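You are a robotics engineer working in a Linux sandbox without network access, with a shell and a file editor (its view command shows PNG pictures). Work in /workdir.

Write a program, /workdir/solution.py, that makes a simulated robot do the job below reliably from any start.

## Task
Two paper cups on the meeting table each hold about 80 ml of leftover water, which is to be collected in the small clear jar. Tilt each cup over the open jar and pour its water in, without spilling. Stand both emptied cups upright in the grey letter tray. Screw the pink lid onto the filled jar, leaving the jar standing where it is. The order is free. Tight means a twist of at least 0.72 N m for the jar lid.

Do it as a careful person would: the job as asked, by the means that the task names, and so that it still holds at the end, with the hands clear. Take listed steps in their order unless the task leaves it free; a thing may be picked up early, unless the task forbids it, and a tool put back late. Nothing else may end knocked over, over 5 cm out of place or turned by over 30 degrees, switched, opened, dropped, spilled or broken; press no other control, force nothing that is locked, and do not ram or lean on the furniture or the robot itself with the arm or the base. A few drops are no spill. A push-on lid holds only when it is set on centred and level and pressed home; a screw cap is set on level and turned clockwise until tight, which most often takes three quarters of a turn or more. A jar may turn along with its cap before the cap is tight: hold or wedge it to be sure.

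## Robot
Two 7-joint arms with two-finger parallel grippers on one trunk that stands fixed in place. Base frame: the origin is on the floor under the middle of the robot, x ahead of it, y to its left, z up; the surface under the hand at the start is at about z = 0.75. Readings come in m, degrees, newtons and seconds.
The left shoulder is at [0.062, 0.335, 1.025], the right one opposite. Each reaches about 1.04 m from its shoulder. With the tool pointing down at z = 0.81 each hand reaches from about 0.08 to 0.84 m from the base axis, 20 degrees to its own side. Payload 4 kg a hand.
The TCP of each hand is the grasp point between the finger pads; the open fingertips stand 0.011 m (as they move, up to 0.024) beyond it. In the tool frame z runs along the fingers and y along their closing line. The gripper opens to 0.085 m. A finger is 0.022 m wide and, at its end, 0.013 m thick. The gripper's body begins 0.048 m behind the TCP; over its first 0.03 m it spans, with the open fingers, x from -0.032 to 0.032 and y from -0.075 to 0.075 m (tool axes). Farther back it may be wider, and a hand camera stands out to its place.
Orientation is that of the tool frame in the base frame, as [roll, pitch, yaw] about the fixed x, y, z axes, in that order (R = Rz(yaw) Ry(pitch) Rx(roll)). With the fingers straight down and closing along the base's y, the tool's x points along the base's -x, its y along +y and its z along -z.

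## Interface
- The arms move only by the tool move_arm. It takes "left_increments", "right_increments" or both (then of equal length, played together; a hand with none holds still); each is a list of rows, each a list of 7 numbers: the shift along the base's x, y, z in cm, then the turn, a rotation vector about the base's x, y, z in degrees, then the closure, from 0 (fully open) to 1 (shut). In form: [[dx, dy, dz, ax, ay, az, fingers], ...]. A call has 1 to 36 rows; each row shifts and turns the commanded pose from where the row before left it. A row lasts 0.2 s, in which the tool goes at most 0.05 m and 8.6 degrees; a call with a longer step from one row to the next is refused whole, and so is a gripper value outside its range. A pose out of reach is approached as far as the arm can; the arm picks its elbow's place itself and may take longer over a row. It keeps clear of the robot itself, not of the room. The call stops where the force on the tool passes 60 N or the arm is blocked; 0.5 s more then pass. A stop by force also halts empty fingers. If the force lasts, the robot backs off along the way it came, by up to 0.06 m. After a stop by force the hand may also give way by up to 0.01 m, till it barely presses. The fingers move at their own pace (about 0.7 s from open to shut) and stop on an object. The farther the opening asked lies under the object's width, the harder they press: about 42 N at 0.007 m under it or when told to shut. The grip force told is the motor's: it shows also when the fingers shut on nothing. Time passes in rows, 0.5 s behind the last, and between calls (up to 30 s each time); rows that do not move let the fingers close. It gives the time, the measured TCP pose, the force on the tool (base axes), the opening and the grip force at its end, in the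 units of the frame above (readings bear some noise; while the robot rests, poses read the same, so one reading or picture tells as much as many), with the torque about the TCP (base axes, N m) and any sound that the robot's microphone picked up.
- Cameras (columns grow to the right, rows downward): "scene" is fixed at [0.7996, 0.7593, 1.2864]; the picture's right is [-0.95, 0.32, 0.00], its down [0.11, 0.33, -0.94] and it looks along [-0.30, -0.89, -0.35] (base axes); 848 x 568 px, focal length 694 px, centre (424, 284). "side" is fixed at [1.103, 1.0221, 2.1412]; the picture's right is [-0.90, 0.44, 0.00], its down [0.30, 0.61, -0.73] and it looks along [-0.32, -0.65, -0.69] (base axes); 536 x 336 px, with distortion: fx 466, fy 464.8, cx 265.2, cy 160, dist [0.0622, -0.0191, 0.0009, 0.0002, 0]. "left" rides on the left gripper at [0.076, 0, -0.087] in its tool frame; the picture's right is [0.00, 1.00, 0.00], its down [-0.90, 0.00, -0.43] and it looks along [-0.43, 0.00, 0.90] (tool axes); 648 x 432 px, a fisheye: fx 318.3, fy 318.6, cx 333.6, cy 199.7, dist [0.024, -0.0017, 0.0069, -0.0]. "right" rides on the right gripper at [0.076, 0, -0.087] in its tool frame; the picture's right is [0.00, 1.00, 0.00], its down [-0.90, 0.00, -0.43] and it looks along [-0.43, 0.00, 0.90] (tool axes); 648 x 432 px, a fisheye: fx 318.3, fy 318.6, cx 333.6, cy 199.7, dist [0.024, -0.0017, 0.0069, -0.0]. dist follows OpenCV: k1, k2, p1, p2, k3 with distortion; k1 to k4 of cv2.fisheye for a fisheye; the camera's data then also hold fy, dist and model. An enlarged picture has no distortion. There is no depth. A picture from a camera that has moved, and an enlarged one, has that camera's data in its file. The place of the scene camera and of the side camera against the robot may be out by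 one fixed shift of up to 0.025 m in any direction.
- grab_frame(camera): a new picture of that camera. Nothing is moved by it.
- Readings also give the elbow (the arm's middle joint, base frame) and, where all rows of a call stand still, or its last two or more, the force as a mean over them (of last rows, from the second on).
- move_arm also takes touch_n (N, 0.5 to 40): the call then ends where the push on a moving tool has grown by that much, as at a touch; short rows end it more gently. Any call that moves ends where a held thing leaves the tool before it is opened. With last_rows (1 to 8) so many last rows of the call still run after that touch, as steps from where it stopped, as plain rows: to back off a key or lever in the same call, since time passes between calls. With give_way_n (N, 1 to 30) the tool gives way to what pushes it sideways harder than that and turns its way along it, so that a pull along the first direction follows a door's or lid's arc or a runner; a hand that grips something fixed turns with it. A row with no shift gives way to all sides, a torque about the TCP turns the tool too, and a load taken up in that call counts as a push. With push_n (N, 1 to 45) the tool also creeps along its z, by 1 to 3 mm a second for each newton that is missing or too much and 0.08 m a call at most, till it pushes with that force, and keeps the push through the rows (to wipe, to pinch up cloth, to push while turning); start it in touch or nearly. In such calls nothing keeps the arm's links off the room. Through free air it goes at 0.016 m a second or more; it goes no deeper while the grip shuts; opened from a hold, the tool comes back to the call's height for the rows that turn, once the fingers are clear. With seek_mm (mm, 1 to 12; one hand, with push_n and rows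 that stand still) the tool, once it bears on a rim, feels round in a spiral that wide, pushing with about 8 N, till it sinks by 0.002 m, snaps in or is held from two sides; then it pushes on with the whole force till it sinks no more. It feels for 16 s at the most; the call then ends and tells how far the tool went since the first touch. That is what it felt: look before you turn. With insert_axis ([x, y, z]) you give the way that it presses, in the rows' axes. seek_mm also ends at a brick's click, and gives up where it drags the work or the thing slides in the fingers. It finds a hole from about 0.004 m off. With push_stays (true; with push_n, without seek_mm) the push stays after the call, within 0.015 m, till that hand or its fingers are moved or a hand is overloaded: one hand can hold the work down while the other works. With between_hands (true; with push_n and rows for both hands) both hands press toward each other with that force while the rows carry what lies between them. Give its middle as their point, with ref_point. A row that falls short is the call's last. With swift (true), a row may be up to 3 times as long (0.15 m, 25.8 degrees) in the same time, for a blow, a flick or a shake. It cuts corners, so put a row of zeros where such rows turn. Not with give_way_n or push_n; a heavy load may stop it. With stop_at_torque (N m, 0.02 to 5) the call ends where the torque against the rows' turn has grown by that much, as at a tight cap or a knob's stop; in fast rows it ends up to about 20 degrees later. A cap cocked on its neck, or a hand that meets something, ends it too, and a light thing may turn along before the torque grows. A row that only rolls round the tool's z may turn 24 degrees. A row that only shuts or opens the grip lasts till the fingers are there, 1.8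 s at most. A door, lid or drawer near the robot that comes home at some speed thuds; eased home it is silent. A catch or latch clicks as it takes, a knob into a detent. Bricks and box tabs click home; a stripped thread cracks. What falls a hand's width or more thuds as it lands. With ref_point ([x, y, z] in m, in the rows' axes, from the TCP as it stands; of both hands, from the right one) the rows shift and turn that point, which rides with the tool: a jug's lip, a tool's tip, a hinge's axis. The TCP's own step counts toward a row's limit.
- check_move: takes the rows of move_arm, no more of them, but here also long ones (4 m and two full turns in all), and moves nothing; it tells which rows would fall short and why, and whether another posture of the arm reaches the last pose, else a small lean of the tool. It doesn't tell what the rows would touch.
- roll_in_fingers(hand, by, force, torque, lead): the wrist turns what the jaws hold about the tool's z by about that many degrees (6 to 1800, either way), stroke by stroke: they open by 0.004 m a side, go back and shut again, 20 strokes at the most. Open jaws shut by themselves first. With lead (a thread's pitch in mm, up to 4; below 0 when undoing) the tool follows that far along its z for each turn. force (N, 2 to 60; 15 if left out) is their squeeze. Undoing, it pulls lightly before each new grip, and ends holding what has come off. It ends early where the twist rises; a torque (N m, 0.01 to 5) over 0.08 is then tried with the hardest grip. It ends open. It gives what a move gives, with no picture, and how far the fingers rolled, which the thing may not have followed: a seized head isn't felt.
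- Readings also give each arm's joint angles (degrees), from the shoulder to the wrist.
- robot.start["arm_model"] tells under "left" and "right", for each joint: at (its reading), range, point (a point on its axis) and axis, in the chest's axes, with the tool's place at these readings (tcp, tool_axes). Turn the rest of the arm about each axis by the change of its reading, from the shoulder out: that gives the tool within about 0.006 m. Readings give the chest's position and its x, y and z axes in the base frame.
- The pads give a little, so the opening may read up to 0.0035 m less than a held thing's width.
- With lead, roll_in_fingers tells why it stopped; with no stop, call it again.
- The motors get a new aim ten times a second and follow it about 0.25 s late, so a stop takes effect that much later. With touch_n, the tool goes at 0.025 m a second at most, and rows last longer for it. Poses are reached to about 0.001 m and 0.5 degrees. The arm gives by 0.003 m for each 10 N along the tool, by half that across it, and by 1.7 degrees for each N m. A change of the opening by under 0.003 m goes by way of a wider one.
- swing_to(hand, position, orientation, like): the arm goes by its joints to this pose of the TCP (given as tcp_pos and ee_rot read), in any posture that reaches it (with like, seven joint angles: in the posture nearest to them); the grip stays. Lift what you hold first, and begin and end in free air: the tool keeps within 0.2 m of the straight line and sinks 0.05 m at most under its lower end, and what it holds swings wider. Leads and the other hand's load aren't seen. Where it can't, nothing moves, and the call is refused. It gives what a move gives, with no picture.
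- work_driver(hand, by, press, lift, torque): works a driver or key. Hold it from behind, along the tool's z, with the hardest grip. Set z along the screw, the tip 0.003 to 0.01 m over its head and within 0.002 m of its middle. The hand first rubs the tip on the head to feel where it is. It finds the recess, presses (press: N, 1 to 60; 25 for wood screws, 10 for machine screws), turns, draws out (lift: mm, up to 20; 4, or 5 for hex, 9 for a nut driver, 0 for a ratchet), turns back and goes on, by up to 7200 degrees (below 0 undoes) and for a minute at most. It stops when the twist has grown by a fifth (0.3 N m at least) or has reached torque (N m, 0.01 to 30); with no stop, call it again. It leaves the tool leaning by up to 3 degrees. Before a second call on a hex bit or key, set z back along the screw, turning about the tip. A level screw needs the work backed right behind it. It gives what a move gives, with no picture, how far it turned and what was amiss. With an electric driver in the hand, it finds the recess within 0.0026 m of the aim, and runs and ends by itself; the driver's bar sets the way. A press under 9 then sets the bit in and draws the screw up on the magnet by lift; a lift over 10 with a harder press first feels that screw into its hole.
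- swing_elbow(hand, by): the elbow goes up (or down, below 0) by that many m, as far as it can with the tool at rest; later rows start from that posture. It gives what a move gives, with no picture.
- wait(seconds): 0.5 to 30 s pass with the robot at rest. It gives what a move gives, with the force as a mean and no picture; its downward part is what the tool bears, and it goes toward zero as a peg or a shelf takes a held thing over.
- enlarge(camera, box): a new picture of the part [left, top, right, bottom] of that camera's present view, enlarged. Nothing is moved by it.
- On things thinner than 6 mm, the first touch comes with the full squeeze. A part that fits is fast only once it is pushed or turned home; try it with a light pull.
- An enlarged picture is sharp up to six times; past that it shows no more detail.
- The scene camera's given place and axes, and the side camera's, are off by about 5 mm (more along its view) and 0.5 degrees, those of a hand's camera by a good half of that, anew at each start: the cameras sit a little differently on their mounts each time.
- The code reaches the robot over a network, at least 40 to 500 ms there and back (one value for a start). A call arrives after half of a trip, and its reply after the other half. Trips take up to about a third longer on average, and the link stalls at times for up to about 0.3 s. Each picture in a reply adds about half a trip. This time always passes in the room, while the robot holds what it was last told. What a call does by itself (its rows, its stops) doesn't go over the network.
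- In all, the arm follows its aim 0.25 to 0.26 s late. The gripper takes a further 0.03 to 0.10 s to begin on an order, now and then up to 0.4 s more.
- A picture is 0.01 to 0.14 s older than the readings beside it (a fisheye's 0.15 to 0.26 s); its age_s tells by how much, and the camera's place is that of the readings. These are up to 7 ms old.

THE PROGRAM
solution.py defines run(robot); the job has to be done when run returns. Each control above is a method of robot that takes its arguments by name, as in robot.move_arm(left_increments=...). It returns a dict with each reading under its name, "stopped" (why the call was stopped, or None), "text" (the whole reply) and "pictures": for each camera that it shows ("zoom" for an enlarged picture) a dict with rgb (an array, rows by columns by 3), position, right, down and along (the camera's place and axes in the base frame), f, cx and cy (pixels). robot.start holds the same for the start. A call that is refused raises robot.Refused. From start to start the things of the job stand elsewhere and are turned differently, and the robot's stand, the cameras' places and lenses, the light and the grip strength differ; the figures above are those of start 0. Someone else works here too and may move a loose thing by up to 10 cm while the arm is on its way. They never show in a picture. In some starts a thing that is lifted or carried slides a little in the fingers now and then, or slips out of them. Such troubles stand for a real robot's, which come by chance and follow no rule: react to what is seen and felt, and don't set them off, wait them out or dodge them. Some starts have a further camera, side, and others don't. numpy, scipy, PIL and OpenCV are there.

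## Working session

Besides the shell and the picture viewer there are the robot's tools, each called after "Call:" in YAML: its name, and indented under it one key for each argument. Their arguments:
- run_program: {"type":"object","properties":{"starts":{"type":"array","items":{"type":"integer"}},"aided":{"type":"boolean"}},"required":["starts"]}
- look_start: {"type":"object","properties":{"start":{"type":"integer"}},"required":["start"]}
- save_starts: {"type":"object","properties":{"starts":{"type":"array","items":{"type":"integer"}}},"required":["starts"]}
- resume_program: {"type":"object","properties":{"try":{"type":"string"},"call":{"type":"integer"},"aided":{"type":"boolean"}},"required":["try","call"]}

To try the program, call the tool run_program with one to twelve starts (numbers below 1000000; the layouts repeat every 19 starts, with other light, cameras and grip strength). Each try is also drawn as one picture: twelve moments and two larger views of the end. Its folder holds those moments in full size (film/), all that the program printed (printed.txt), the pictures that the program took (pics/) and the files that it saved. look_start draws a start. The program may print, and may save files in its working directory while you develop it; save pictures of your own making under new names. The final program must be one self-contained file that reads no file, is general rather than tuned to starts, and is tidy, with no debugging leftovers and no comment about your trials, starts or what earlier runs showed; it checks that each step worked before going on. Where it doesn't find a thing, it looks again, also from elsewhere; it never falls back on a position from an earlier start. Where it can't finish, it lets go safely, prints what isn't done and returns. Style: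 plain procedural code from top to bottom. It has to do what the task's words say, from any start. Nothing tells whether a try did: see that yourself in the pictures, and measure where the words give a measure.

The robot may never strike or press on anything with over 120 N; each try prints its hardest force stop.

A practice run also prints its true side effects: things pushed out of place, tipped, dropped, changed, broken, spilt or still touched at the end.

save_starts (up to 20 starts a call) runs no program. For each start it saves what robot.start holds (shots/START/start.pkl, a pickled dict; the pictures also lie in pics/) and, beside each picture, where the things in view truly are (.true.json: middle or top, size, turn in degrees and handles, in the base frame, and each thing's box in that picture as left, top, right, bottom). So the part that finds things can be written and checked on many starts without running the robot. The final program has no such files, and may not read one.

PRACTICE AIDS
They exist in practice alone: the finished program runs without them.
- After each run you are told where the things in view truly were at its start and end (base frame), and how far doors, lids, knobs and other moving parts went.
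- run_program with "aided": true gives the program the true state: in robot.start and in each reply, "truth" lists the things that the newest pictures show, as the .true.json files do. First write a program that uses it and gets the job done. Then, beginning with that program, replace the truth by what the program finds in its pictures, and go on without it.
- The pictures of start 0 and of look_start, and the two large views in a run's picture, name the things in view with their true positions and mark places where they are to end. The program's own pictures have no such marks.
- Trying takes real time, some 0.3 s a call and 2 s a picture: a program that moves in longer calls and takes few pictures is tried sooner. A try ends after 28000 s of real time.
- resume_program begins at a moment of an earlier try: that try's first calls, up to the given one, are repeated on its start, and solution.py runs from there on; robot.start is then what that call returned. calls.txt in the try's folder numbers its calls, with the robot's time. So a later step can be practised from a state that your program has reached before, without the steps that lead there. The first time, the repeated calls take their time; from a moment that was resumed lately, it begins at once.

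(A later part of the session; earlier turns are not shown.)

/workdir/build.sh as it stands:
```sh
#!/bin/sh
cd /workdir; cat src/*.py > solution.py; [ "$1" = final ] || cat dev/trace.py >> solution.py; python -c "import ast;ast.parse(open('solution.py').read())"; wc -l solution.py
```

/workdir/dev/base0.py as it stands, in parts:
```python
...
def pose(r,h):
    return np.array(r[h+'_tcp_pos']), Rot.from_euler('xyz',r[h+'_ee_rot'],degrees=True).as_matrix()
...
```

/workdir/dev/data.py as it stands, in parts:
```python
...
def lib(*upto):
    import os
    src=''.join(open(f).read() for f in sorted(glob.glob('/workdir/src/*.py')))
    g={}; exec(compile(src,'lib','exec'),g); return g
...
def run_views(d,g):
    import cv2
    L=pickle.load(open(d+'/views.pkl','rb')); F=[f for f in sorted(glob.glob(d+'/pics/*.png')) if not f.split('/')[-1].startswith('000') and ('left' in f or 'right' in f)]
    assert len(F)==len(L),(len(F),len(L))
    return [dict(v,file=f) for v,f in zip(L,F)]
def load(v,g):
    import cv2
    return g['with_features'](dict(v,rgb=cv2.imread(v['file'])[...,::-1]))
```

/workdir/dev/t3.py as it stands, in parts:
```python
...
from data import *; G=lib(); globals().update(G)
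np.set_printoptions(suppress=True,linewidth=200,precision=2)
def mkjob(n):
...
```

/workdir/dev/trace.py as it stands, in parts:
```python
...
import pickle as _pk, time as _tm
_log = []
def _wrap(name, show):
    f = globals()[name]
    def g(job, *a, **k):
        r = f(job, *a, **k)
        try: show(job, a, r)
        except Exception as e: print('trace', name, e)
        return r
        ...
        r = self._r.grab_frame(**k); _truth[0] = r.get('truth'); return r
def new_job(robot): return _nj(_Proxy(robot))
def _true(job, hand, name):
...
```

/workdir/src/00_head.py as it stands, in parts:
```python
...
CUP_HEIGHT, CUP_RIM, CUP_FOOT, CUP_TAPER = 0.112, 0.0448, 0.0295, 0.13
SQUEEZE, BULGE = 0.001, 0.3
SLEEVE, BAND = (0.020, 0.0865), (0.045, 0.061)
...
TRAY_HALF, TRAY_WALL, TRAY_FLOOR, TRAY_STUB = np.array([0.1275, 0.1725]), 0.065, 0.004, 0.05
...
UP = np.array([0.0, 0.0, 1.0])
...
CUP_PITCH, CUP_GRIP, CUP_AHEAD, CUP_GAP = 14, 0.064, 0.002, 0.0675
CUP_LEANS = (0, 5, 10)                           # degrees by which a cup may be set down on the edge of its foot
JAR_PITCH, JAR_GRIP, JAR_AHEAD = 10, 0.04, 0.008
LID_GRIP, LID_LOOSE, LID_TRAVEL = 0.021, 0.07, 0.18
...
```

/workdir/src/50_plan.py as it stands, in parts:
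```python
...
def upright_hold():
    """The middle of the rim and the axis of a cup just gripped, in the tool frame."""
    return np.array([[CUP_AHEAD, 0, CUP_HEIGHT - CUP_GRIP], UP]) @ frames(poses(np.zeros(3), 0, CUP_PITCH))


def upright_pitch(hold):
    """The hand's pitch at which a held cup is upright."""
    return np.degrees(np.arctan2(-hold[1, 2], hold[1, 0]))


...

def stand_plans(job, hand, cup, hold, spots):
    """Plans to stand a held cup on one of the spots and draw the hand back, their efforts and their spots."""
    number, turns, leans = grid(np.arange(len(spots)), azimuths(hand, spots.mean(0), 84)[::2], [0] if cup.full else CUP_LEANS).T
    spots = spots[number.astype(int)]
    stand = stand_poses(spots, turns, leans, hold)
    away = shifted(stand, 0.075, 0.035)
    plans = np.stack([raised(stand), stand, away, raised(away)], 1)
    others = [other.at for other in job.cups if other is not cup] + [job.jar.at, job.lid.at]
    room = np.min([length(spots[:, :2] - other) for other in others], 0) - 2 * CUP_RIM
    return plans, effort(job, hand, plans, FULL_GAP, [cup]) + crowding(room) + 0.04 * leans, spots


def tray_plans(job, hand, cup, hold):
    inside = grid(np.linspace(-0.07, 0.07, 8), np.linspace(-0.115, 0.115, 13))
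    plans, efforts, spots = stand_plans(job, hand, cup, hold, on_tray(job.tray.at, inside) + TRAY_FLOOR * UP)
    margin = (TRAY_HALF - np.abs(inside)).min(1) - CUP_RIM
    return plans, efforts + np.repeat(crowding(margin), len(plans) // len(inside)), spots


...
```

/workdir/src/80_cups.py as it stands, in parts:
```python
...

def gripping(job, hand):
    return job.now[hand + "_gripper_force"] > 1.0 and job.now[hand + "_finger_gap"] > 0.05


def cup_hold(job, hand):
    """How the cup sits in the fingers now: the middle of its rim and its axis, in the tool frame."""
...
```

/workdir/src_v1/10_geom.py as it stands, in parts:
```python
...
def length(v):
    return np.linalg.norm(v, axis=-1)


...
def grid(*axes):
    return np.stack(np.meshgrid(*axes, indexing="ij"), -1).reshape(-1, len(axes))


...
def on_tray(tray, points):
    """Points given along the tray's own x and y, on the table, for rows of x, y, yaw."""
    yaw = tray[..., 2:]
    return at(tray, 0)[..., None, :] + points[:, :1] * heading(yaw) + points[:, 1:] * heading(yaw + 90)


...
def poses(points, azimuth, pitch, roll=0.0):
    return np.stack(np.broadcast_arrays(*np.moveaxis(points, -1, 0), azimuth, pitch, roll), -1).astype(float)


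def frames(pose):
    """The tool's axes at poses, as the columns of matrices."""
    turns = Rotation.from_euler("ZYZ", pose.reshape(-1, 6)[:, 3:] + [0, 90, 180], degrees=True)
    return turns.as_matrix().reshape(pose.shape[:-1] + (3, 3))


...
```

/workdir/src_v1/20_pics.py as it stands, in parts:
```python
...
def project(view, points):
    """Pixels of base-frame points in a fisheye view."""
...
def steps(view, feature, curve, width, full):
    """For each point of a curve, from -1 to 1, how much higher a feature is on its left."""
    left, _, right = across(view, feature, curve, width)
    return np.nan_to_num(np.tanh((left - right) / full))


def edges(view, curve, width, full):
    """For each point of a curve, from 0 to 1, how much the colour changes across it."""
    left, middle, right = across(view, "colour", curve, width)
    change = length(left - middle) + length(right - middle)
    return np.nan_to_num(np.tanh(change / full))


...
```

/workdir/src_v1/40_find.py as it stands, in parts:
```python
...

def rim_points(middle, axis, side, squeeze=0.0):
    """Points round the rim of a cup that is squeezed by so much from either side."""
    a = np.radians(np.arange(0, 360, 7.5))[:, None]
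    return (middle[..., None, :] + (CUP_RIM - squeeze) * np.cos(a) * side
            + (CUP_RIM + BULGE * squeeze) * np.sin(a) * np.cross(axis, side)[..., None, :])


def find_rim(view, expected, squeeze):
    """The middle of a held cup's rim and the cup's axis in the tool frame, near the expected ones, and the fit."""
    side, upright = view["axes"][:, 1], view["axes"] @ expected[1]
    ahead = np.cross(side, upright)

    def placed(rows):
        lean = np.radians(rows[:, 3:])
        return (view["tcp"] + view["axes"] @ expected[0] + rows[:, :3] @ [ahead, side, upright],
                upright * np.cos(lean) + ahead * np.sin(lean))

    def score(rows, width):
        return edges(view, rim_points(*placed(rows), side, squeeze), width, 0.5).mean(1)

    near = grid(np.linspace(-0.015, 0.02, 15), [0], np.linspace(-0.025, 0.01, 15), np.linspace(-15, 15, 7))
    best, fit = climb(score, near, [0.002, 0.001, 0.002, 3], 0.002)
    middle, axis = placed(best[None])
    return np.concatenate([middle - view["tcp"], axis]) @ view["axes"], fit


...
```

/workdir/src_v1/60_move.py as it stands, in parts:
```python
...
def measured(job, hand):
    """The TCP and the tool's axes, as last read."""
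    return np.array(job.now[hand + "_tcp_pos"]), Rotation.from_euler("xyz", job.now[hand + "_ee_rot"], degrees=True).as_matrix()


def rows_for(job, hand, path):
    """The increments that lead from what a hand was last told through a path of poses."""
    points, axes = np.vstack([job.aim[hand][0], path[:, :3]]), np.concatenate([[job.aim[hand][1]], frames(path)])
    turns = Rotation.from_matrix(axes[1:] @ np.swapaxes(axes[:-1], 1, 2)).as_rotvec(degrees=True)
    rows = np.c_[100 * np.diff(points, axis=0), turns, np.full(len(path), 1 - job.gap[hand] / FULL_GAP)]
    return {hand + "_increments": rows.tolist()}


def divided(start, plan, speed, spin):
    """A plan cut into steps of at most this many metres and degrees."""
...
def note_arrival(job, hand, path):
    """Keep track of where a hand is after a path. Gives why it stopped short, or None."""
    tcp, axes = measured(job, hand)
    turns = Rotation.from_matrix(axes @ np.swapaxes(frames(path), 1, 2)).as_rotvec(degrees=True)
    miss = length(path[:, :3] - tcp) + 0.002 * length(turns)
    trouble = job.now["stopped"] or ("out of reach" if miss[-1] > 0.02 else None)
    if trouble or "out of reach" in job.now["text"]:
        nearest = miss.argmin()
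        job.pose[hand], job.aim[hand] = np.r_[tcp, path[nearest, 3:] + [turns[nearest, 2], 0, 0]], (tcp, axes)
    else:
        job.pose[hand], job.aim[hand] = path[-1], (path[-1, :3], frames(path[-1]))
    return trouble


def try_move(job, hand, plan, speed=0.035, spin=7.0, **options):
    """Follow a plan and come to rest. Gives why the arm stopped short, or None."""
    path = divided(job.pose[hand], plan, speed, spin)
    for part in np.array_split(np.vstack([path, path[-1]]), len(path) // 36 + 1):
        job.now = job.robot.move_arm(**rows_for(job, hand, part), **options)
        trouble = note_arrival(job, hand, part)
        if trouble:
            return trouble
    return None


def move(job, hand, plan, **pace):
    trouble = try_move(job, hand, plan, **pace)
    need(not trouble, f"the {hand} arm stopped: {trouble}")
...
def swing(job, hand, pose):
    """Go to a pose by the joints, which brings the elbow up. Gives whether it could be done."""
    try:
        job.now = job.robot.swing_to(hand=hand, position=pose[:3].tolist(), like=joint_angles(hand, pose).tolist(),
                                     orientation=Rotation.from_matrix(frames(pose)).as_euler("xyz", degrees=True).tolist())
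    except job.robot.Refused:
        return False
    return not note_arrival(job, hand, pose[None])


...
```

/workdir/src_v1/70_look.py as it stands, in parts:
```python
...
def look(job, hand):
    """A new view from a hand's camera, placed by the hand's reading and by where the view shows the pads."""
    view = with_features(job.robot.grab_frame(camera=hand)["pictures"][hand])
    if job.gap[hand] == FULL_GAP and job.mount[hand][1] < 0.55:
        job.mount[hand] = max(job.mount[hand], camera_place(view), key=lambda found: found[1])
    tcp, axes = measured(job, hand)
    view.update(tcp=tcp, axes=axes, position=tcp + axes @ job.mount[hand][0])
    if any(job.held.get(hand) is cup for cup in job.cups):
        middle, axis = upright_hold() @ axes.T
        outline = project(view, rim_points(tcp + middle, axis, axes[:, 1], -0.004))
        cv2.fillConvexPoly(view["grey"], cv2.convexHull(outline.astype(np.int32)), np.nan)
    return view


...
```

View /workdir/v/a.png

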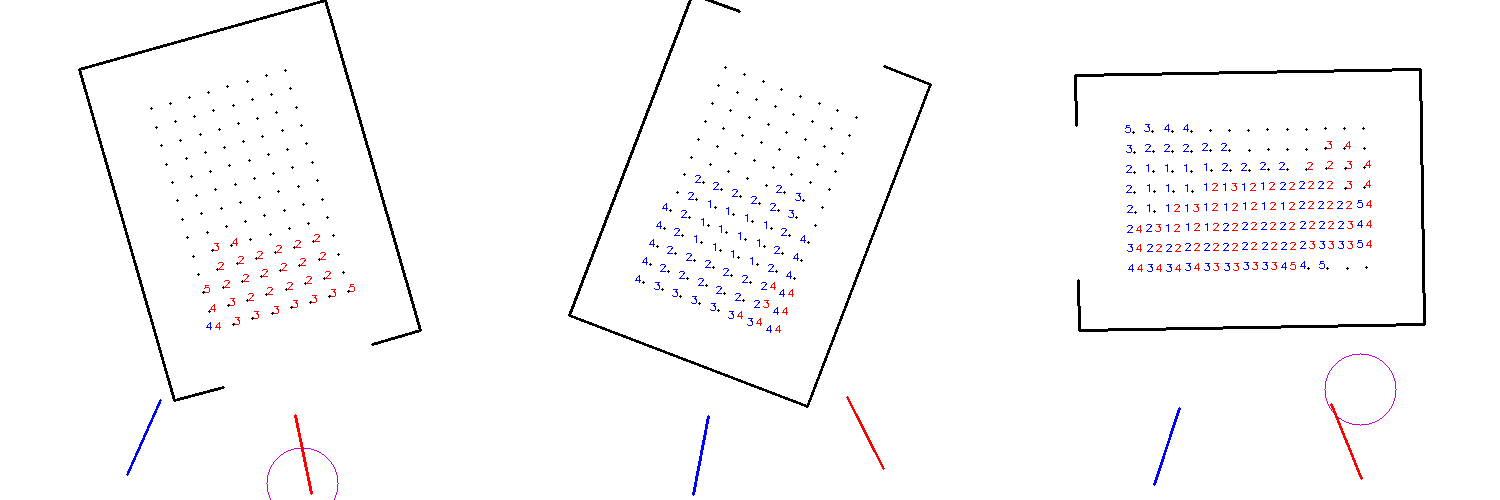

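```bash
cd /workdir; python - <<'E'
def sub(f,a,b):
    s=open(f).read(); assert s.count(a)==1,(f,a,s.count(a)); open(f,'w').write(s.replace(a,b))
sub('src/50_plan.py','def stand_plans(job, hand, cup, hold, spots):','def stand_plans(job, hand, cup, hold, spots, leans=(0,)):')
sub('src/50_plan.py','[0] if cup.full else CUP_LEANS).T','leans).T')
sub('src/50_plan.py','on_tray(job.tray.at, inside) + TRAY_FLOOR * UP)','on_tray(job.tray.at, inside) + TRAY_FLOOR * UP, CUP_LEANS)')
sub('src/00_head.py','CUP_LEANS = (0, 5, 10)    ','CUP_LEANS = (0, 6, 12)    ')
sub('src/60_move.py','''    path = divided(job.pose[hand], plan, speed, spin)
    for part in np.array_split(np.vstack([path, path[-1]]), len(path) // 36 + 1):
        job.now = job.robot.move_arm(**rows_for(job, hand, part), **options)
        trouble = note_arrival(job, hand, part)
        if trouble:
            return trouble
    return None
''','''    path = divided(job.pose[hand], plan, speed, spin)
    path = np.vstack([path, path[-1]])
    while len(path):
        part = np.array_split(path, (len(path) + 35) // 36)[0]
        job.now = job.robot.move_arm(**rows_for(job, hand, part), **options)
        trouble, reached = note_arrival(job, hand, part)
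        if trouble and not ("left the tool" in trouble and gripping(job, hand)):
            return trouble
        path = path[reached + 1:]
    return None
''')
sub('src/60_move.py','''Gives why it stopped short, or None."""
    tcp, axes = measured(job, hand)
    turns''','''Gives why it stopped short, or None, and the pose's number."""
    tcp, axes = measured(job, hand)
    turns''')
sub('src/60_move.py','''    else:
        job.pose[hand], job.aim[hand] = path[-1], (path[-1, :3], frames(path[-1]))
    return trouble
''','''    else:
        job.pose[hand], job.aim[hand] = path[-1], (path[-1, :3], frames(path[-1]))
    return trouble, miss.argmin() if trouble else len(path) - 1
''')
sub('src/60_move.py','return not note_arrival(job, hand, pose[None])','return not note_arrival(job, hand, pose[None])[0]')
s=open('src/80_cups.py').read()
g='''def gripping(job, hand):
    return job.now[hand + "_gripper_force"] > 1.0 and job.now[hand + "_finger_gap"] > 0.05


'''
open('src/80_cups.py','w').write(s.replace(g,''))
sub('src/60_move.py','def rows_for(',g+'def rows_for(')
s=open('dev/trace.py').read()
s=s.replace("_log = []\n","""_log = []
_out = open('trace.txt', 'w', buffering=1)
_print = print
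def print(*a):
    _print(*a, file=_out)
    if str(a[0]).startswith(('Not', 'Trouble', 'The ', 'done')): _print(*a)
""")
s=s.replace("""def new_job(robot)""","""    def move_arm(self, **k):
        t = self.t; r = self._r.move_arm(**k); self.t = r['t']
        h = 'left' if 'left_increments' in k else 'right'
        n = len(k[h + '_increments'])
        _print(r['t'], h, n, 'rows', r[h + '_tcp_pos'], 'elbow', r[h + '_elbow'], r[h + '_joint angles'], 'F', r[h + '_ft_force'], r[h + '_finger_gap'], r[h + '_gripper_force'], [l for l in r['text'].split('\\n') if not l.startswith(('t:', 'left_', 'right_', 'chest', 'left joints', 'right joints'))], file=_moves)
        return r
    t = 0
_moves = open('moves.txt', 'w', buffering=1)
def new_job(robot)""")
open('dev/trace.py','w').write(s)
E
timeout 560 python dev/t3.py | cut -c1-200; ./build.sh
```

```text
0 | l grip 1.9 az -119 pour 0.6 -79 113 tray 1.9 3.3 az -47 at 0.03,0.06 | l grip 0.8 az -85 pour 0.6 -79 113 tray 1.3 1.3 az -35 at 0.01,-0.08 | lid l hold 1.2 87 strokes [306, 306, 306, 204] 15.9
1 | r grip 0.1 az 41 pour 0.1 34 113 tray 1.6 3.7 az 22 at -0.03,0.00 | l grip 0.5 az -53 pour 0.2 -3 -113 tray 2.0 2.0 az -30 at 0.05,0.10 | lid l hold 0.5 58 strokes [306, 222, 198, 102] 16.2
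2 | l grip 0.9 az -80 pour 0.2 -72 113 tray 2.1 2.8 az -12 at -0.03,0.08 | r grip 0.6 az 0 pour 1.2 75 -113 tray 0.7 0.7 az 28 at 0.03,-0.06 | lid r hold 0.6 -90 strokes [306, 306, 306, 126] 15.0
3 | l grip 0.5 az -68 pour 0.2 -80 113 tray 1.2 2.5 az -11 at -0.01,0.02 | r grip 0.3 az 35 pour 1.3 79 -113 tray 1.4 1.4 az 6 at 0.01,-0.10 | lid r hold 0.7 -98 strokes [306, 306, 138, 114] 16.1
4 | r grip 0.7 az 6 pour 0.5 -11 113 tray 1.1 3.6 az 12 at 0.01,-0.08 | l grip 0.1 az -63 pour 0.2 -57 113 tray 2.6 2.6 az -27 at -0.05,0.08 | lid r hold 0.7 -75 strokes [306, 306, 306, 174] 17.3
5 | r grip 0.8 az -43 pour 0.1 12 -113 tray 2.5 6.2 az 12 at 0.05,-0.06 | r grip 1.6 az 35 pour 0.1 12 -113 tray 3.3 3.3 az 12 at -0.05,-0.11 | lid r hold 0.2 -34 strokes [0, 0, 102, 78] 15.8
6 | r grip 0.5 az 9 pour 0.4 68 -113 tray 1.1 2.1 az 21 at -0.01,0.04 | r grip 1.0 az -55 pour 0.4 68 -113 tray 1.0 1.0 az 9 at 0.01,-0.08 | lid l hold 0.9 80 strokes [306, 306, 306, 192] 14.5
7 | l grip 0.4 az -26 pour 0.2 -65 113 tray 0.5 1.3 az -18 at -0.03,0.08 | r grip 0.4 az 26 pour 0.7 68 -113 tray 0.8 0.8 az 29 at -0.03,-0.08 | lid r hold 0.7 -83 strokes [306, 306, 306, 180] 15.3
8 | l grip 0.1 az -55 pour 0.1 -68 113 tray 1.7 2.6 az -38 at -0.01,-0.10 | r grip 0.5 az 11 pour 1.0 71 -113 tray 0.8 0.8 az 1 at 0.01,0.08 | lid r hold 0.6 -86 strokes [306, 306, 306, 174] 15.6
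9 | r grip 0.1 az 52 pour 0.1 21 113 tray 0.8 1.8 az 15 at -0.01,0.04 | l grip 0.1 az -41 pour 0.3 -1 -113 tray 1.5 1.5 az -13 at 0.01,-0.10 | lid l hold 0.6 63 strokes [306, 246, 210, 114] 15.1
10 | r grip 0.2 az 35 pour 0.4 -13 113 tray 0.3 1.5 az -7 at -0.03,0.08 | l grip 0.3 az -58 pour 0.2 -26 -113 tray 1.1 1.1 az -25 at 0.01,-0.08 | lid r hold 0.7 -8 strokes [306, 306, 306, 126] 13.6
11 | r grip 0.5 az 32 pour 0.4 51 -113 tray 4.3 7.0 az 26 at -0.07,0.08 | l grip 0.8 az -56 pour 0.1 -41 113 tray 2.2 2.2 az -23 at 0.05,0.10 | lid r hold 0.4 -65 strokes [306, 306, 306, 138] 15.0
12 | r grip 0.2 az 43 pour 0.2 11 113 tray 1.3 2.4 az 4 at 0.01,0.04 | r grip 0.5 az 31 pour 0.2 11 113 tray 1.0 1.0 az 16 at -0.03,-0.08 | lid l hold 0.7 65 strokes [306, 186, 174, 108] 15.5
13 | r grip 0.2 az 60 pour 0.0 31 113 tray 0.6 1.4 az 11 at 0.01,-0.08 | r grip 0.5 az 25 pour 0.0 31 113 tray 0.8 0.8 az 23 at -0.01,0.06 | lid l hold 0.4 7 strokes [0, 78, 126, 108] 14.3
14 | l grip 0.2 az -53 pour 0.1 -36 -113 tray 1.8 3.0 az -31 at 0.03,0.08 | l grip 0.8 az 50 pour 0.1 -36 -113 tray 1.2 1.2 az -19 at 0.01,-0.08 | lid r hold 0.4 -12 strokes [0, 0, 90, 90] 14.7
15 | l grip 0.4 az 23 pour 0.8 -51 113 tray 0.5 1.5 az 69 at -0.03,-0.08 | l grip 2.6 az 123 pour 0.8 -51 113 tray 0.9 0.9 az 57 at -0.03,0.06 | lid l hold 0.6 91 strokes [306, 306, 306, 168] 12.3
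16 | l grip 0.4 az 30 pour 1.1 -55 113 tray 0.9 2.1 az -24 at 0.01,-0.10 | l grip 3.3 az 87 pour 1.1 -55 113 tray 1.2 1.2 az -12 at 0.03,0.04 | lid l hold 0.8 98 strokes [306, 306, 306, 180] 15.6
17 | l grip 0.9 az -37 pour 0.1 -59 113 tray 1.1 2.7 az -25 at -0.03,-0.08 | r grip 0.8 az 104 pour 0.8 62 -113 tray 1.5 1.5 az 3 at 0.03,0.06 | lid r hold 0.5 -77 strokes [306, 306, 306, 162] 13.4
18 | r grip 2.6 az 95 pour 0.5 -3 113 tray 0.5 1.3 az 25 at -0.01,-0.08 | l grip 0.2 az -55 pour 0.6 6 -113 tray 0.8 0.8 az -22 at -0.01,0.06 | lid l hold 1.2 87 strokes [306, 306, 306, 204] 15.1
1098 solution.py
```

Call:
run_program:
  starts: [24,28,19,30]
  aided: true

```text
start 24: the program crashed; ended at 312 s after 123 calls; force stops 0; side effects: clip jar/cap is still touched; picture: runs/013_start24/film.png
truly, at the start (base frame, m): paper cup middle [0.887, 0.24, 0.806], turned -132.0 degrees; plastic jar middle [0.801, -0.172, 0.796], turned 102.0 degrees; letter tray top [1.084, -0.12, 0.754], turned -74.0 degrees; paper cup middle [0.695, -0.345, 0.806], turned -6.0 degrees; jar lid middle [0.67, -0.1, 0.757], turned -90.0 degrees
truly, at the end (base frame, m): paper cup middle [0.98, -0.096, 0.81], turned -166.0 degrees; plastic jar middle [0.801, -0.172, 0.796], turned 102.0 degrees; letter tray top [1.084, -0.12, 0.754], turned -74.0 degrees; paper cup middle [1.05, -0.174, 0.81], turned 49.0 degrees; jar lid middle [0.802, -0.391, 0.913], turned -116.0 degrees; letter tray middle [1.084, -0.12, 0.783], turned -74.0 degrees
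truly, parts that move: cable box lid turns from 0 (shut) to 105 (open) degrees: -0 at the start, -0 to -0 on the way, -0 at the end
Traceback (most recent call last):
  File "solution.py", line 1030, in run
    close_jar(job)
    ~~~~~~~~~^^^^^
  File "solution.py", line 974, in close_jar
    hold_jar(job, holder)
    ~~~~~~~~^^^^^^^^^^^^^
  File "solution.py", line 888, in hold_jar
    reach_round(job, hand, job.jar, JAR_GRIP, JAR_PITCH, JAR_AHEAD)
    ~~~~~~~~~~~^^^^^^^^^^^^^^^^^^^^^^^^^^^^^^^^^^^^^^^^^^^^^^^^^^^^
  File "solution.py", line 746, in reach_round
    move(job, hand, plan[1], speed=0.025)
    ~~~~^^^^^^^^^^^^^^^^^^^^^^^^^^^^^^^^^
  File "solution.py", line 579, in move
    need(not trouble, f"the {hand} arm stopped: {trouble}")
    ~~~~^^^^^^^^^^^^^^^^^^^^^^^^^^^^^^^^^^^^^^^^^^^^^^^^^^^
  File "solution.py", line 519, in need
    raise RuntimeError(trouble)
RuntimeError: the left arm stopped: out of reach

start 28: the program ran to its end; ended at 356 s after 154 calls; force stops 0; side effects: none; picture: runs/013_start28/film.png
truly, at the start (base frame, m): paper cup middle [0.625, 0.376, 0.806], turned -168.0 degrees; plastic jar middle [0.67, 0.054, 0.796], turned -9.0 degrees; letter tray top [0.987, -0.087, 0.754], turned -78.0 degrees; paper cup middle [0.657, -0.313, 0.806], turned -122.0 degrees; jar lid middle [0.57, -0.1, 0.757], turned -90.0 degrees
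truly, at the end (base frame, m): paper cup middle [1.012, -0.073, 0.81], turned 156.0 degrees; plastic jar middle [0.668, 0.054, 0.796], turned -13.0 degrees; letter tray top [0.987, -0.087, 0.754], turned -78.0 degrees; paper cup middle [0.908, -0.114, 0.81], turned -90.0 degrees
truly, parts that move: cable box lid turns from 0 (shut) to 105 (open) degrees: -0 at the start, -0 to -0 on the way, -0 at the end
done 356.4

start 19: the program ran to its end; ended at 365 s after 155 calls; force stops 0; side effects: none; picture: runs/013_start19/film.png
truly, at the start (base frame, m): paper cup middle [0.311, 0.008, 0.806], turned 15.0 degrees; plastic jar middle [0.496, 0.013, 0.796], turned 171.0 degrees; letter tray top [0.865, -0.218, 0.754], turned 168.0 degrees; paper cup middle [0.407, -0.276, 0.806], turned -12.0 degrees; jar lid middle [0.32, -0.15, 0.757], turned -90.0 degrees
truly, at the end (base frame, m): paper cup middle [0.825, -0.261, 0.81], turned 76.0 degrees; plastic jar middle [0.497, 0.013, 0.796], turned 168.0 degrees; letter tray top [0.865, -0.218, 0.754], turned 168.0 degrees; paper cup middle [0.875, -0.12, 0.81], turned 42.0 degrees
truly, parts that move: cable box lid turns from 0 (shut) to 105 (open) degrees: -0 at the start, -0 to -0 on the way, -0 at the end
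done 364.8

start 30: the program crashed; ended at 88 s after 41 calls; force stops 0; side effects: cup tipped; cup is still touched; picture: runs/013_start30/film.png
truly, at the start (base frame, m): paper cup middle [0.675, 0.185, 0.806], turned 55.0 degrees; plastic jar middle [0.65, -0.176, 0.796], turned -91.0 degrees; letter tray top [1.034, 0.148, 0.754], turned 69.0 degrees; paper cup middle [0.787, -0.311, 0.806], turned 137.0 degrees; jar lid middle [0.62, -0.05, 0.757], turned -90.0 degrees
truly, at the end (base frame, m): paper cup middle [0.675, 0.185, 0.806], turned 55.0 degrees; plastic jar middle [0.65, -0.176, 0.796], turned -91.0 degrees; letter tray top [1.034, 0.148, 0.754], turned 69.0 degrees; paper cup middle [0.723, -0.211, 0.877], turned -171.0 degrees; jar lid middle [0.62, -0.05, 0.757], turned -90.0 degrees
Traceback (most recent call last):
  File "solution.py", line 1029, in run
    clear_cup(job, cup)
    ~~~~~~~~~^^^^^^^^^^
  File "solution.py", line 850, in clear_cup
    pour(job, hand, cup)
    ~~~~^^^^^^^^^^^^^^^^
  File "solution.py", line 796, in pour
    move(job, hand, path[3:], spin=2.2)
    ~~~~^^^^^^^^^^^^^^^^^^^^^^^^^^^^^^^
  File "solution.py", line 579, in move
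    need(not trouble, f"the {hand} arm stopped: {trouble}")
    ~~~~^^^^^^^^^^^^^^^^^^^^^^^^^^^^^^^^^^^^^^^^^^^^^^^^^^^
  File "solution.py", line 519, in need
    raise RuntimeError(trouble)
RuntimeError: the right arm stopped: out of reach
```

```bash
cd /workdir; python - <<'E'
import re
for d in ('013_start30','013_start24'):
    L=open(f'runs/{d}/moves.txt').read().split('\n')
    for l in L[-9:]: print(l[:420])
    print()
E
cat runs/013_start30/trace.txt | tail -12
```

```text
66.3 right 1 rows [0.7863, -0.3119, 0.8138] elbow [0.4311, -0.4487, 1.1877] [-16.8, 67.6, 0.1, 93.2, -125.4, 64.0, 163.7] F [-0.9, -0.3, 2.0] 0.0691 5.9 []
67.9 right 5 rows [0.7854, -0.3123, 0.8327] elbow [0.4243, -0.4444, 1.2048] [-16.7, 65.0, 0.3, 94.4, -124.8, 63.2, 162.4] F [0.2, 0.0, -1.2] 0.068 5.5 []
70.6 right 8 rows [0.787, -0.311, 0.9695] elbow [0.3622, -0.4275, 1.3013] [-16.7, 48.5, -0.1, 97.0, -117.8, 55.7, 148.7] F [0.3, 0.8, -1.1] 0.068 5.4 []
74.2 right 12 rows [0.7119, -0.2197, 0.9693] elbow [0.3547, -0.4242, 1.3098] [-16.8, 47.6, -2.6, 99.4, -101.1, 63.7, 146.8] F [-0.4, -0.4, -0.7] 0.068 5.4 []
77.4 right 11 rows [0.7134, -0.2178, 0.9612] elbow [0.4086, -0.242, 1.2399] [15.5, 58.7, 50.7, 100.7, -121.9, 98.5, 175.1] F [0.6, -0.1, -1.6] 0.068 5.8 []
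80.3 right 6 rows [0.7137, -0.2222, 0.8849] elbow [0.4463, -0.2161, 1.147] [17.8, 72.7, 56.5, 99.5, -133.4, 107.5, 175.1] F [0.1, 0.2, -1.3] 0.068 5.5 []
85.9 right 7 rows [0.7117, -0.2167, 0.8802] elbow [0.4466, -0.1614, 1.0596] [24.9, 84.3, 73.2, 100.7, -149.3, 117.4, 175.2] F [0.7, 0.1, -1.6] 0.068 5.3 []
88.2 right 30 rows [0.7169, -0.2097, 0.8813] elbow [0.4384, -0.1479, 1.0424] [27.2, 87.0, 77.4, 101.0, -154.0, 117.4, 175.4] F [0.2, -0.8, -1.9] 0.068 5.5 ['right hand out of reach, approached as far as the arm can: row 8 (row 8: joint 6, 7 at its end (1 is at the shoulder); short by 0.003 m and 2.0 degrees)']


279.8 right 25 rows [0.6671, -0.0973, 0.9302] elbow [0.295, -0.1986, 1.347] [30.2, 39.7, 17.3, 74.8, -15.8, 49.5, 11.5] F [0.1, 0.1, -0.9] 0.0848 0.2 []
284.0 right 7 rows [0.6695, -0.0988, 0.8133] elbow [0.3446, -0.1908, 1.3049] [27.8, 48.2, 13.1, 81.6, -18.3, 34.0, 14.6] F [-1.0, 0.0, -0.7] 0.0848 0.1 []
287.0 right 8 rows [0.6702, -0.1, 0.7735] elbow [0.3567, -0.1843, 1.2821] [26.8, 51.8, 11.5, 82.6, -19.0, 29.3, 15.6] F [0.5, 0.7, 1.5] 0.0848 0.1 []
289.0 right 1 rows [0.6703, -0.0998, 0.7739] elbow [0.3567, -0.1843, 1.2821] [26.8, 51.8, 11.5, 82.6, -19.0, 29.3, 15.6] F [0.4, 0.0, 0.1] 0.061 31.4 []
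290.8 right 5 rows [0.67, -0.0999, 0.8044] elbow [0.3484, -0.1897, 1.301] [27.4, 48.9, 12.5, 82.0, -18.1, 32.8, 14.7] F [-0.2, -0.3, -0.2] 0.061 32.1 []
296.8 right 23 rows [0.8025, -0.3911, 0.9293] elbow [0.4039, -0.3193, 1.2699] [2.7, 54.4, 22.0, 45.8, -20.9, 64.7, 9.8] F [-0.1, 0.1, 0.0] 0.061 31.9 []
304.0 left 30 rows [0.7278, -0.1224, 0.9704] elbow [0.2626, 0.0476, 1.257] [55.4, 56.0, 35.6, 96.2, -172.7, 48.3, 146.5] F [-1.0, -0.7, -0.2] 0.0851 0.1 []
311.7 left 8 rows [0.7269, -0.1236, 0.8801] elbow [0.2045, 0.0257, 0.7755] [66.9, 126.3, 127.7, 94.8, -175.3, 55.4, 37.1] F [-0.3, 0.4, 0.5] 0.0851 0.0 ['left hand out of reach, approached as far as the arm can: row 5 (row 5: joint 2, 5 at its end (1 is at the shoulder); short by 0.01 m and 1.0 degrees)']


found [('jar', array([ 0.651, -0.173])), ('lid', array([ 0.621, -0.047])), ('cup', array([ 0.79 , -0.309])), ('cup', array([0.676, 0.189])), ('tray', array([ 1.052,  0.145, 68.7  ]))] [0.1497375 0.4996319]
50.1 plan right [ 0.79 -0.31  0.81 32.03 14.    0.  ] effort 0.5 best 0.5
57.7 as_planned cup True [ 0.7877 -0.3106]
67.9 hold right [ 1.6  0.6 -0.7] lean 14.0 fit 0.76 grip 0.068 5.5
      true (array([ 2.1,  0.2, -7.7]), 0) pitch/roll [14.  0.]
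70.6 hold right [ 1.8  0.4 -0.9] lean 14.3 fit 0.75 grip 0.068 5.4
      true (array([ 2.3, -0.2, -7.5]), 0) pitch/roll [14.  0.]
70.6 plan right [   0.68   -0.19    0.91   51.35   14.31 -113.21] effort 0.4 best 0.4
77.4 as_planned jar True [ 0.6512 -0.1757]
83.0 hold right [ 2.   0.7 -1.4] lean 14.7 fit 0.75 grip 0.068 5.0
      true (array([ 2.2, -0.1, -7.8]), 40) pitch/roll [ 14. -41.]
88.2 STOP right out of reach [  0.717  -0.21    0.881  50.644  14.7   -60.167] [0.2, -0.8, -1.9]
```

```bash
cd /workdir; cat > dev/joints.py <<'E'
import sys,re
for d in sys.argv[1:]:
    last=None
    for l in open(d+'/moves.txt'):
        m=re.match(r'(\S+) (\w+) (\d+) rows (\[.*?\]) elbow (\[.*?\]) (\[.*?\]) F (\[.*?\]) (\S+) (\S+) (.*)',l)
        q=eval(m[6]); 
        if last is None or last[0]!=m[2] or max(abs(a-b) for a,b in zip(q,last[1]))>20 or m[10]!='[]':
            print(m[1],m[2][0],[round(x,2) for x in eval(m[4])],'e',round(eval(m[5])[2],2),' '.join(f'{x:.0f}' for x in q),m[10][:110] if m[10]!='[]' else ''); last=(m[2],q)
E
python dev/joints.py runs/013_start28 | head -50; grep -v search runs/013_start28/trace.txt | grep -A1 "hold\|weight" | grep -v "plan\|^--" | cut -c1-100 | paste - - | tail -22
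```

```text
21.5 l [0.44, 0.46, 1.23] e 1.45 -39 -1 21 102 -60 84 99 
26.4 r [0.44, -0.46, 1.23] e 1.45 -44 -1 16 102 -60 84 100 
29.8 l [0.37, 0.51, 1.13] e 1.45 -40 -1 21 102 -35 81 96 
33.2 r [0.36, -0.51, 1.13] e 1.45 -44 -1 16 102 -35 81 96 
36.5 l [0.48, 0.6, 1.23] e 1.45 -39 -1 21 102 -61 59 84 
39.9 r [0.48, -0.6, 1.23] e 1.45 -43 -1 17 102 -62 59 85 
47.4 l [0.44, 0.46, 1.23] e 1.45 -38 -1 22 102 -60 84 100 
50.5 r [0.44, -0.46, 1.23] e 1.45 -42 -1 18 102 -60 85 99 
61.6 r [0.58, 0.31, 0.97] e 1.27 71 55 34 92 -167 40 144 
66.9 r [0.57, 0.31, 0.85] e 1.01 88 92 75 90 -176 52 98 
70.6 r [0.62, 0.37, 0.82] e 0.85 80 114 111 69 -175 40 56 
79.9 r [0.65, 0.12, 0.97] e 0.94 90 100 109 105 -141 47 43 
82.8 r [0.65, 0.13, 0.97] e 1.02 92 90 95 105 -148 38 21 
98.5 r [0.66, 0.08, 0.92] e 1.05 87 86 80 109 -171 42 -21 
107.0 r [0.64, 0.12, 0.89] e 0.89 92 107 100 105 -154 40 8 
112.5 r [0.65, 0.12, 0.97] e 0.9 88 107 117 105 -140 52 34 
124.9 r [0.99, -0.08, 0.97] e 1.04 30 87 114 36 -128 50 22 
128.3 r [1.0, -0.08, 0.91] e 0.95 35 99 108 47 -157 32 50 
135.9 r [1.01, -0.07, 0.82] e 0.9 33 106 109 41 -170 24 57 ["stopped in row 12 (right hand): the force on the tool changed by as much as was asked; the commanded pose no
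140.9 r [0.93, -0.09, 0.85] e 0.88 45 110 109 70 -172 41 58 
150.8 r [0.44, -0.46, 1.23] e 1.44 32 12 109 104 -69 102 108 
166.4 l [0.6, -0.26, 0.97] e 1.24 81 59 50 96 -175 38 134 
170.0 l [0.6, -0.26, 0.84] e 0.96 91 98 83 95 -176 46 85 
173.5 l [0.66, -0.31, 0.81] e 0.91 83 104 90 75 -175 34 75 
178.9 l [0.66, -0.31, 0.97] e 1.05 84 86 90 79 -153 38 71 
184.1 l [0.67, -0.02, 0.97] e 1.09 91 80 85 104 -144 15 64 
187.0 l [0.67, -0.02, 0.96] e 1.1 90 78 82 104 -154 13 35 
196.2 l [0.68, -0.02, 0.88] e 0.98 90 95 84 103 -156 16 6 
202.9 l [0.68, 0.02, 0.91] e 1.0 88 92 86 110 -158 24 -44 
211.3 l [0.67, -0.02, 0.89] e 0.91 91 106 97 103 -130 26 -15 
216.9 l [0.67, -0.02, 0.97] e 0.92 88 104 113 104 -118 41 18 
223.4 l [0.91, -0.11, 0.97] e 1.0 53 92 113 44 -109 34 1 
234.7 l [0.91, -0.11, 0.82] e 0.92 53 104 108 42 -111 20 -3 ["stopped in row 11 (left hand): the force on the tool changed by as much as was asked; the commanded pose now
239.6 l [0.84, -0.1, 0.85] e 0.9 65 107 111 68 -131 33 17 
250.2 l [0.44, 0.46, 1.23] e 1.44 34 11 109 103 -67 100 107 
263.2 l [0.57, -0.1, 0.93] e 1.25 45 58 18 35 -16 89 6 
269.4 l [0.57, -0.1, 0.77] e 1.21 46 64 16 50 -16 67 8 
278.4 l [0.67, 0.27, 0.93] e 1.3 16 48 26 57 -19 78 12 
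284.0 r [0.63, -0.02, 0.97] e 1.31 -2 47 -10 110 -115 62 162 
287.2 r [0.63, -0.02, 0.82] e 1.18 2 68 -4 105 -119 73 175 
300.3 l [0.67, 0.06, 0.91] e 1.22 37 62 47 39 -40 90 -135 
318.2 l [0.67, 0.05, 0.86] e 1.24 31 60 21 45 -19 77 6 
323.2 l [0.67, 0.05, 0.86] e 1.24 24 59 -2 44 2 76 115 ['stopped in row 22 (left hand): the torque grew by the amount asked; the commanded pose is now the measured o
338.6 l [0.51, 0.33, 1.1] e 1.41 -20 24 -3 73 -26 94 113 
342.9 l [0.45, 0.46, 1.23] e 1.45 -47 -0 13 102 -60 84 99 
345.4 r [0.67, 0.05, 0.79] e 1.15 11 73 -3 94 -127 69 171 
354.0 r [0.44, -0.46, 1.23] e 1.44 -26 -2 33 103 -59 83 99 
73.5 hold right [ 1.5  0.1 -6.9] lean 18.0 fit 0.58 grip 0.07 6.3	      true (array([  5.9,  -0.1, -11.4]), 0) pitch/roll [14.  0.]
76.2 hold right [ 4.6  0.1 -4.7] lean 13.5 fit 0.69 grip 0.07 6.0	      true (array([  5.1,   0.3, -11. ]), 0) pitch/roll [14.  0.]
88.9 hold right [ 3.3 -0.2 -2.8] lean 12.5 fit 0.7 grip 0.07 6.6	      true (array([  5.5,   0.3, -11.4]), 40) pitch/roll [14. 41.]
weight 0.7	112.5 hold right [6.6 2.2 7.6] lean 30.2 fit 0.52 grip 0.07 4.9
      true (array([ 6.2,  0.3, -7.3]), 0) pitch/roll [14.  0.]	124.9 hold right [ 5.3 -0.1 -0.8] lean 13.8 fit 0.78 grip 0.07 5.0
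      true (array([ 6. , -0.2, -7.8]), 16) pitch/roll [30.  0.]	132.6 hold right [ 4.7 -0.   0.1] lean 13.3 fit 0.83 grip 0.07 5.5
      true (array([ 5.9,  0.4, -7.7]), 0) pitch/roll [14.  0.]	176.2 hold left [ 2.4 -0.2 -3.3] lean 13.2 fit 0.63 grip 0.0694 5.1
      true (array([ 2.3,  0.2, -9.1]), 0) pitch/roll [14.  0.]	178.9 hold left [ 3.  -0.  -4.1] lean 14.0 fit 0.64 grip 0.0694 4.5
      true (array([ 2.4,  0.1, -8.4]), 0) pitch/roll [14.  0.]	193.4 hold left [ 2.4  0.1 -1.9] lean 12.7 fit 0.77 grip 0.0694 5.2
      true (array([ 2.4, -0.3, -9.6]), 40) pitch/roll [ 14. -41.]	weight 0.99
216.9 hold left [-0.9 -0.1 -0.7] lean 13.7 fit 0.58 grip 0.0692 4.2	      true (array([ 2.2, -0.1, -4.3]), 2) pitch/roll [14.  0.]
223.4 hold left [4.2 0.4 1.3] lean 12.3 fit 0.74 grip 0.0692 4.3	      true (array([ 2.2, -0. , -4.6]), 7) pitch/roll [20.  0.]
231.5 hold left [-0.9  0.1 -0.7] lean 13.5 fit 0.64 grip 0.0692 4.4	      true (array([ 1.5, -0.7, -4.7]), 6) pitch/roll [18.  0.]
272.8 lid hold [  0.4   0.2 -21.4] (array([  0.4,   0.5, -14. ]), 0)	300.3 lid hold [-0.9 -0.2 -6.4] (array([ 0.6, -0.2,  2.6]), 0)
touch [0.6706 0.053  0.8335] jar [0.6706 0.0533] 0.67	
```

```bash
cd /workdir; cat > dev/t4.py <<'E'
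import sys,time; sys.path[:0]=['dev','.']
from data import *; G=lib(); globals().update(G)
import cv2
np.set_printoptions(suppress=True,linewidth=200,precision=1)
F=frames(poses(np.zeros(3),0,CUP_PITCH))
def held(d):
    for v in run_views(d,G):
        if abs(v['gap']-CUP_GAP)<.004 and v['gap']!=LID_LOOSE and v['truth']:
            o=[o for o in v['truth'] if 'cup' in o['name'] and length(np.array(o['centre'])-v['tcp'])<.05]
            if o: yield v,(np.array(o[0]['centre'])-v['tcp'])@v['axes']@F.T*1e3+[-2,0,8]
if __name__=='__main__':
  ims=[];E=[]
  for d in sys.argv[1:]:
    for v,t in held(d):
        w=load(v,G); h,fit=find_rim(w,upright_hold(),SQUEEZE*v['force'])
        e=(h[0]-upright_hold()[0])@F.T*1e3-t; lean=upright_pitch(h)-CUP_PITCH; E.append([*e,lean,fit])
        if abs(lean)>4 or abs(e).max()>4 or len(ims)<1:
            print(d,v['t'],e,round(lean,1),round(fit,2)); im=w['rgb'][...,::-1].copy()
            for p in project(w,rim_points(v['tcp']+v['axes']@h[0],v['axes']@h[1],v['axes'][:,1],SQUEEZE*v['force'])): cv2.circle(im,tuple(p.astype(int)),1,(0,0,255),-1)
            ims.append(im)
  E=np.array(E); print(len(E),'mean',E.mean(0),'sd',E.std(0),'min fit',E[:,4].min().round(2))
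  ims=(ims+[ims[0]*0]*6)[:6]
  cv2.imwrite('v/a.png',cv2.resize(np.vstack([np.hstack(ims[:3]),np.hstack(ims[3:])]),None,fx=.8,fy=.8,interpolation=cv2.INTER_AREA))
E
python dev/t4.py runs/013_start{28,24,19,30}
```

```text
runs/013_start28 73.5 [-2.4  0.2 -3.5] 4.0 0.58
runs/013_start28 112.5 [2.5 1.9 6.9] 16.2 0.52
runs/013_start28 216.9 [-1.1  0.1 -4.4] -0.3 0.58
runs/013_start19 130.8 [ 1.5  0.7 -4.1] -2.1 0.73
59 mean [ 1.1  0.1 -1.2 -0.8  0.7] sd [1.2 0.5 1.6 2.6 0.1] min fit 0.52
```

View /workdir/v/a.png

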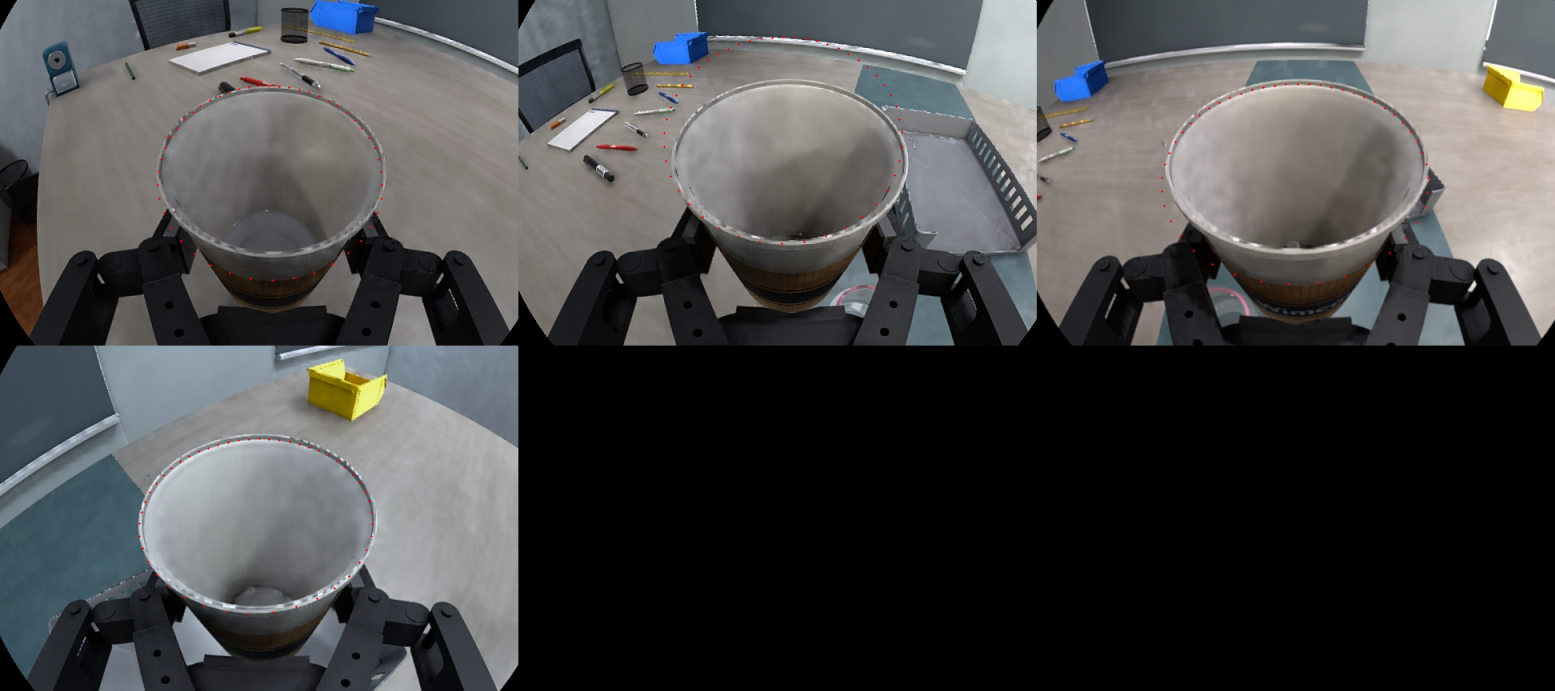

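```bash
cd /workdir; python - <<'E'
def sub(f,a,b):
    s=open(f).read(); assert s.count(a)==1,(f,a,s.count(a)); open(f,'w').write(s.replace(a,b))
sub('src/40_find.py','''def rim_points(middle, axis, side, squeeze=0.0):
    """Points round the rim of a cup that is squeezed by so much from either side."""
    a = np.radians(np.arange(0, 360, 7.5))[:, None]
    return (middle[..., None, :] + (CUP_RIM - squeeze) * np.cos(a) * side
            + (CUP_RIM + BULGE * squeeze) * np.sin(a) * np.cross(axis, side)[..., None, :])
''','''def oval(middle, axis, side, radius, squeeze, half=176):
    """Points of a ring that is squeezed by so much from either side, to this many degrees from its back."""
    a = np.radians(np.arange(-half, half + 1, 8))[:, None]
    return (middle[..., None, :] + (radius - squeeze) * np.sin(a) * side
            + (radius + BULGE * squeeze) * np.cos(a) * np.cross(axis, side)[..., None, :])
''')
sub('src/40_find.py','''        return edges(view, rim_points(*placed(rows), side, squeeze), width, 0.5).mean(1)
''','''        middle, axis = placed(rows)
        sleeve = oval(middle - (CUP_HEIGHT - SLEEVE[1]) * axis, axis, side, CUP_FOOT + CUP_TAPER * SLEEVE[1], squeeze, 40)
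        return (0.75 * edges(view, oval(middle, axis, side, CUP_RIM, squeeze), width, 0.5).mean(1)
                + 0.25 * steps(view, "tan", sleeve, width, 0.08).mean(1) - 0.002 * np.abs(rows[:, 3]))
''')
sub('src/40_find.py','near = grid(np.linspace(-0.015, 0.02, 15), [0], np.linspace(-0.025, 0.01, 15), np.linspace(-15, 15, 7))','near = grid(np.linspace(-0.008, 0.02, 15), [0], np.linspace(-0.016, 0.02, 19), np.linspace(-16, 16, 9))')
sub('src/70_look.py','rim_points(tcp + middle, axis, axes[:, 1], -0.004)','oval(tcp + middle, axis, axes[:, 1], CUP_RIM + 0.004, 0)')
sub('dev/t4.py',"rim_points(v['tcp']+v['axes']@h[0],v['axes']@h[1],v['axes'][:,1],SQUEEZE","oval(v['tcp']+v['axes']@h[0],v['axes']@h[1],v['axes'][:,1],CUP_RIM,SQUEEZE")
sub('dev/t4.py',"precision=1","precision=2")
E
python dev/t4.py runs/013_start{28,24,19,30}; for b in 0.5 0.7; do sed -i "s/^SQUEEZE, BULGE = .*/SQUEEZE, BULGE = 0.001, $b/" src/00_head.py; python dev/t4.py runs/013_start{28,24,19,30} | tail -1; done;  for b in "0.0008, 0.3" "0.0008, 0.6" "0.0006, 0.6"; do sed -i "s/^SQUEEZE, BULGE = .*/SQUEEZE, BULGE = $b/" src/00_head.py; python dev/t4.py runs/013_start{28,24,19,30} | tail -1; done
```

```text
runs/013_start28 73.5 [-1.81 -0.61 -4.34] 4.5 0.4
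runs/013_start28 76.2 [-0.15 -0.61 -0.59] 19.3 0.47
runs/013_start28 112.5 [-0.06  0.72  9.88] 13.4 0.39
runs/013_start28 178.9 [ 1.34 -1.84 -6.89] 5.0 0.45
runs/013_start28 216.9 [ 0.67 -1.19 -5.47] 4.2 0.49
runs/013_start24 187.3 [ 0.65  0.16 -5.36] 1.7 0.37
runs/013_start24 190.4 [-4.84  1.04 20.47] 6.6 0.47
runs/013_start19 130.8 [ 1.64  0.46 -4.07] -1.5 0.54
59 mean [ 0.89  0.07 -1.27 -0.05  0.54] sd [1.53 0.63 3.53 3.76 0.05] min fit 0.37
59 mean [ 1.53  0.02 -0.84 -0.72  0.54] sd [1.77 0.64 4.73 4.03 0.05] min fit 0.38
59 mean [ 1.77  0.12 -0.66 -0.91  0.54] sd [2.03 0.67 5.59 4.73 0.05] min fit 0.35
59 mean [ 1.95  0.14 -2.85  0.88  0.54] sd [1.43 0.67 3.49 3.68 0.05] min fit 0.36
59 mean [ 2.25  0.06 -1.96  0.27  0.54] sd [3.43 0.65 5.75 3.62 0.05] min fit 0.34
59 mean [ 3.43  0.13 -3.21  1.3   0.54] sd [2.07 0.58 5.42 3.55 0.05] min fit 0.36
```

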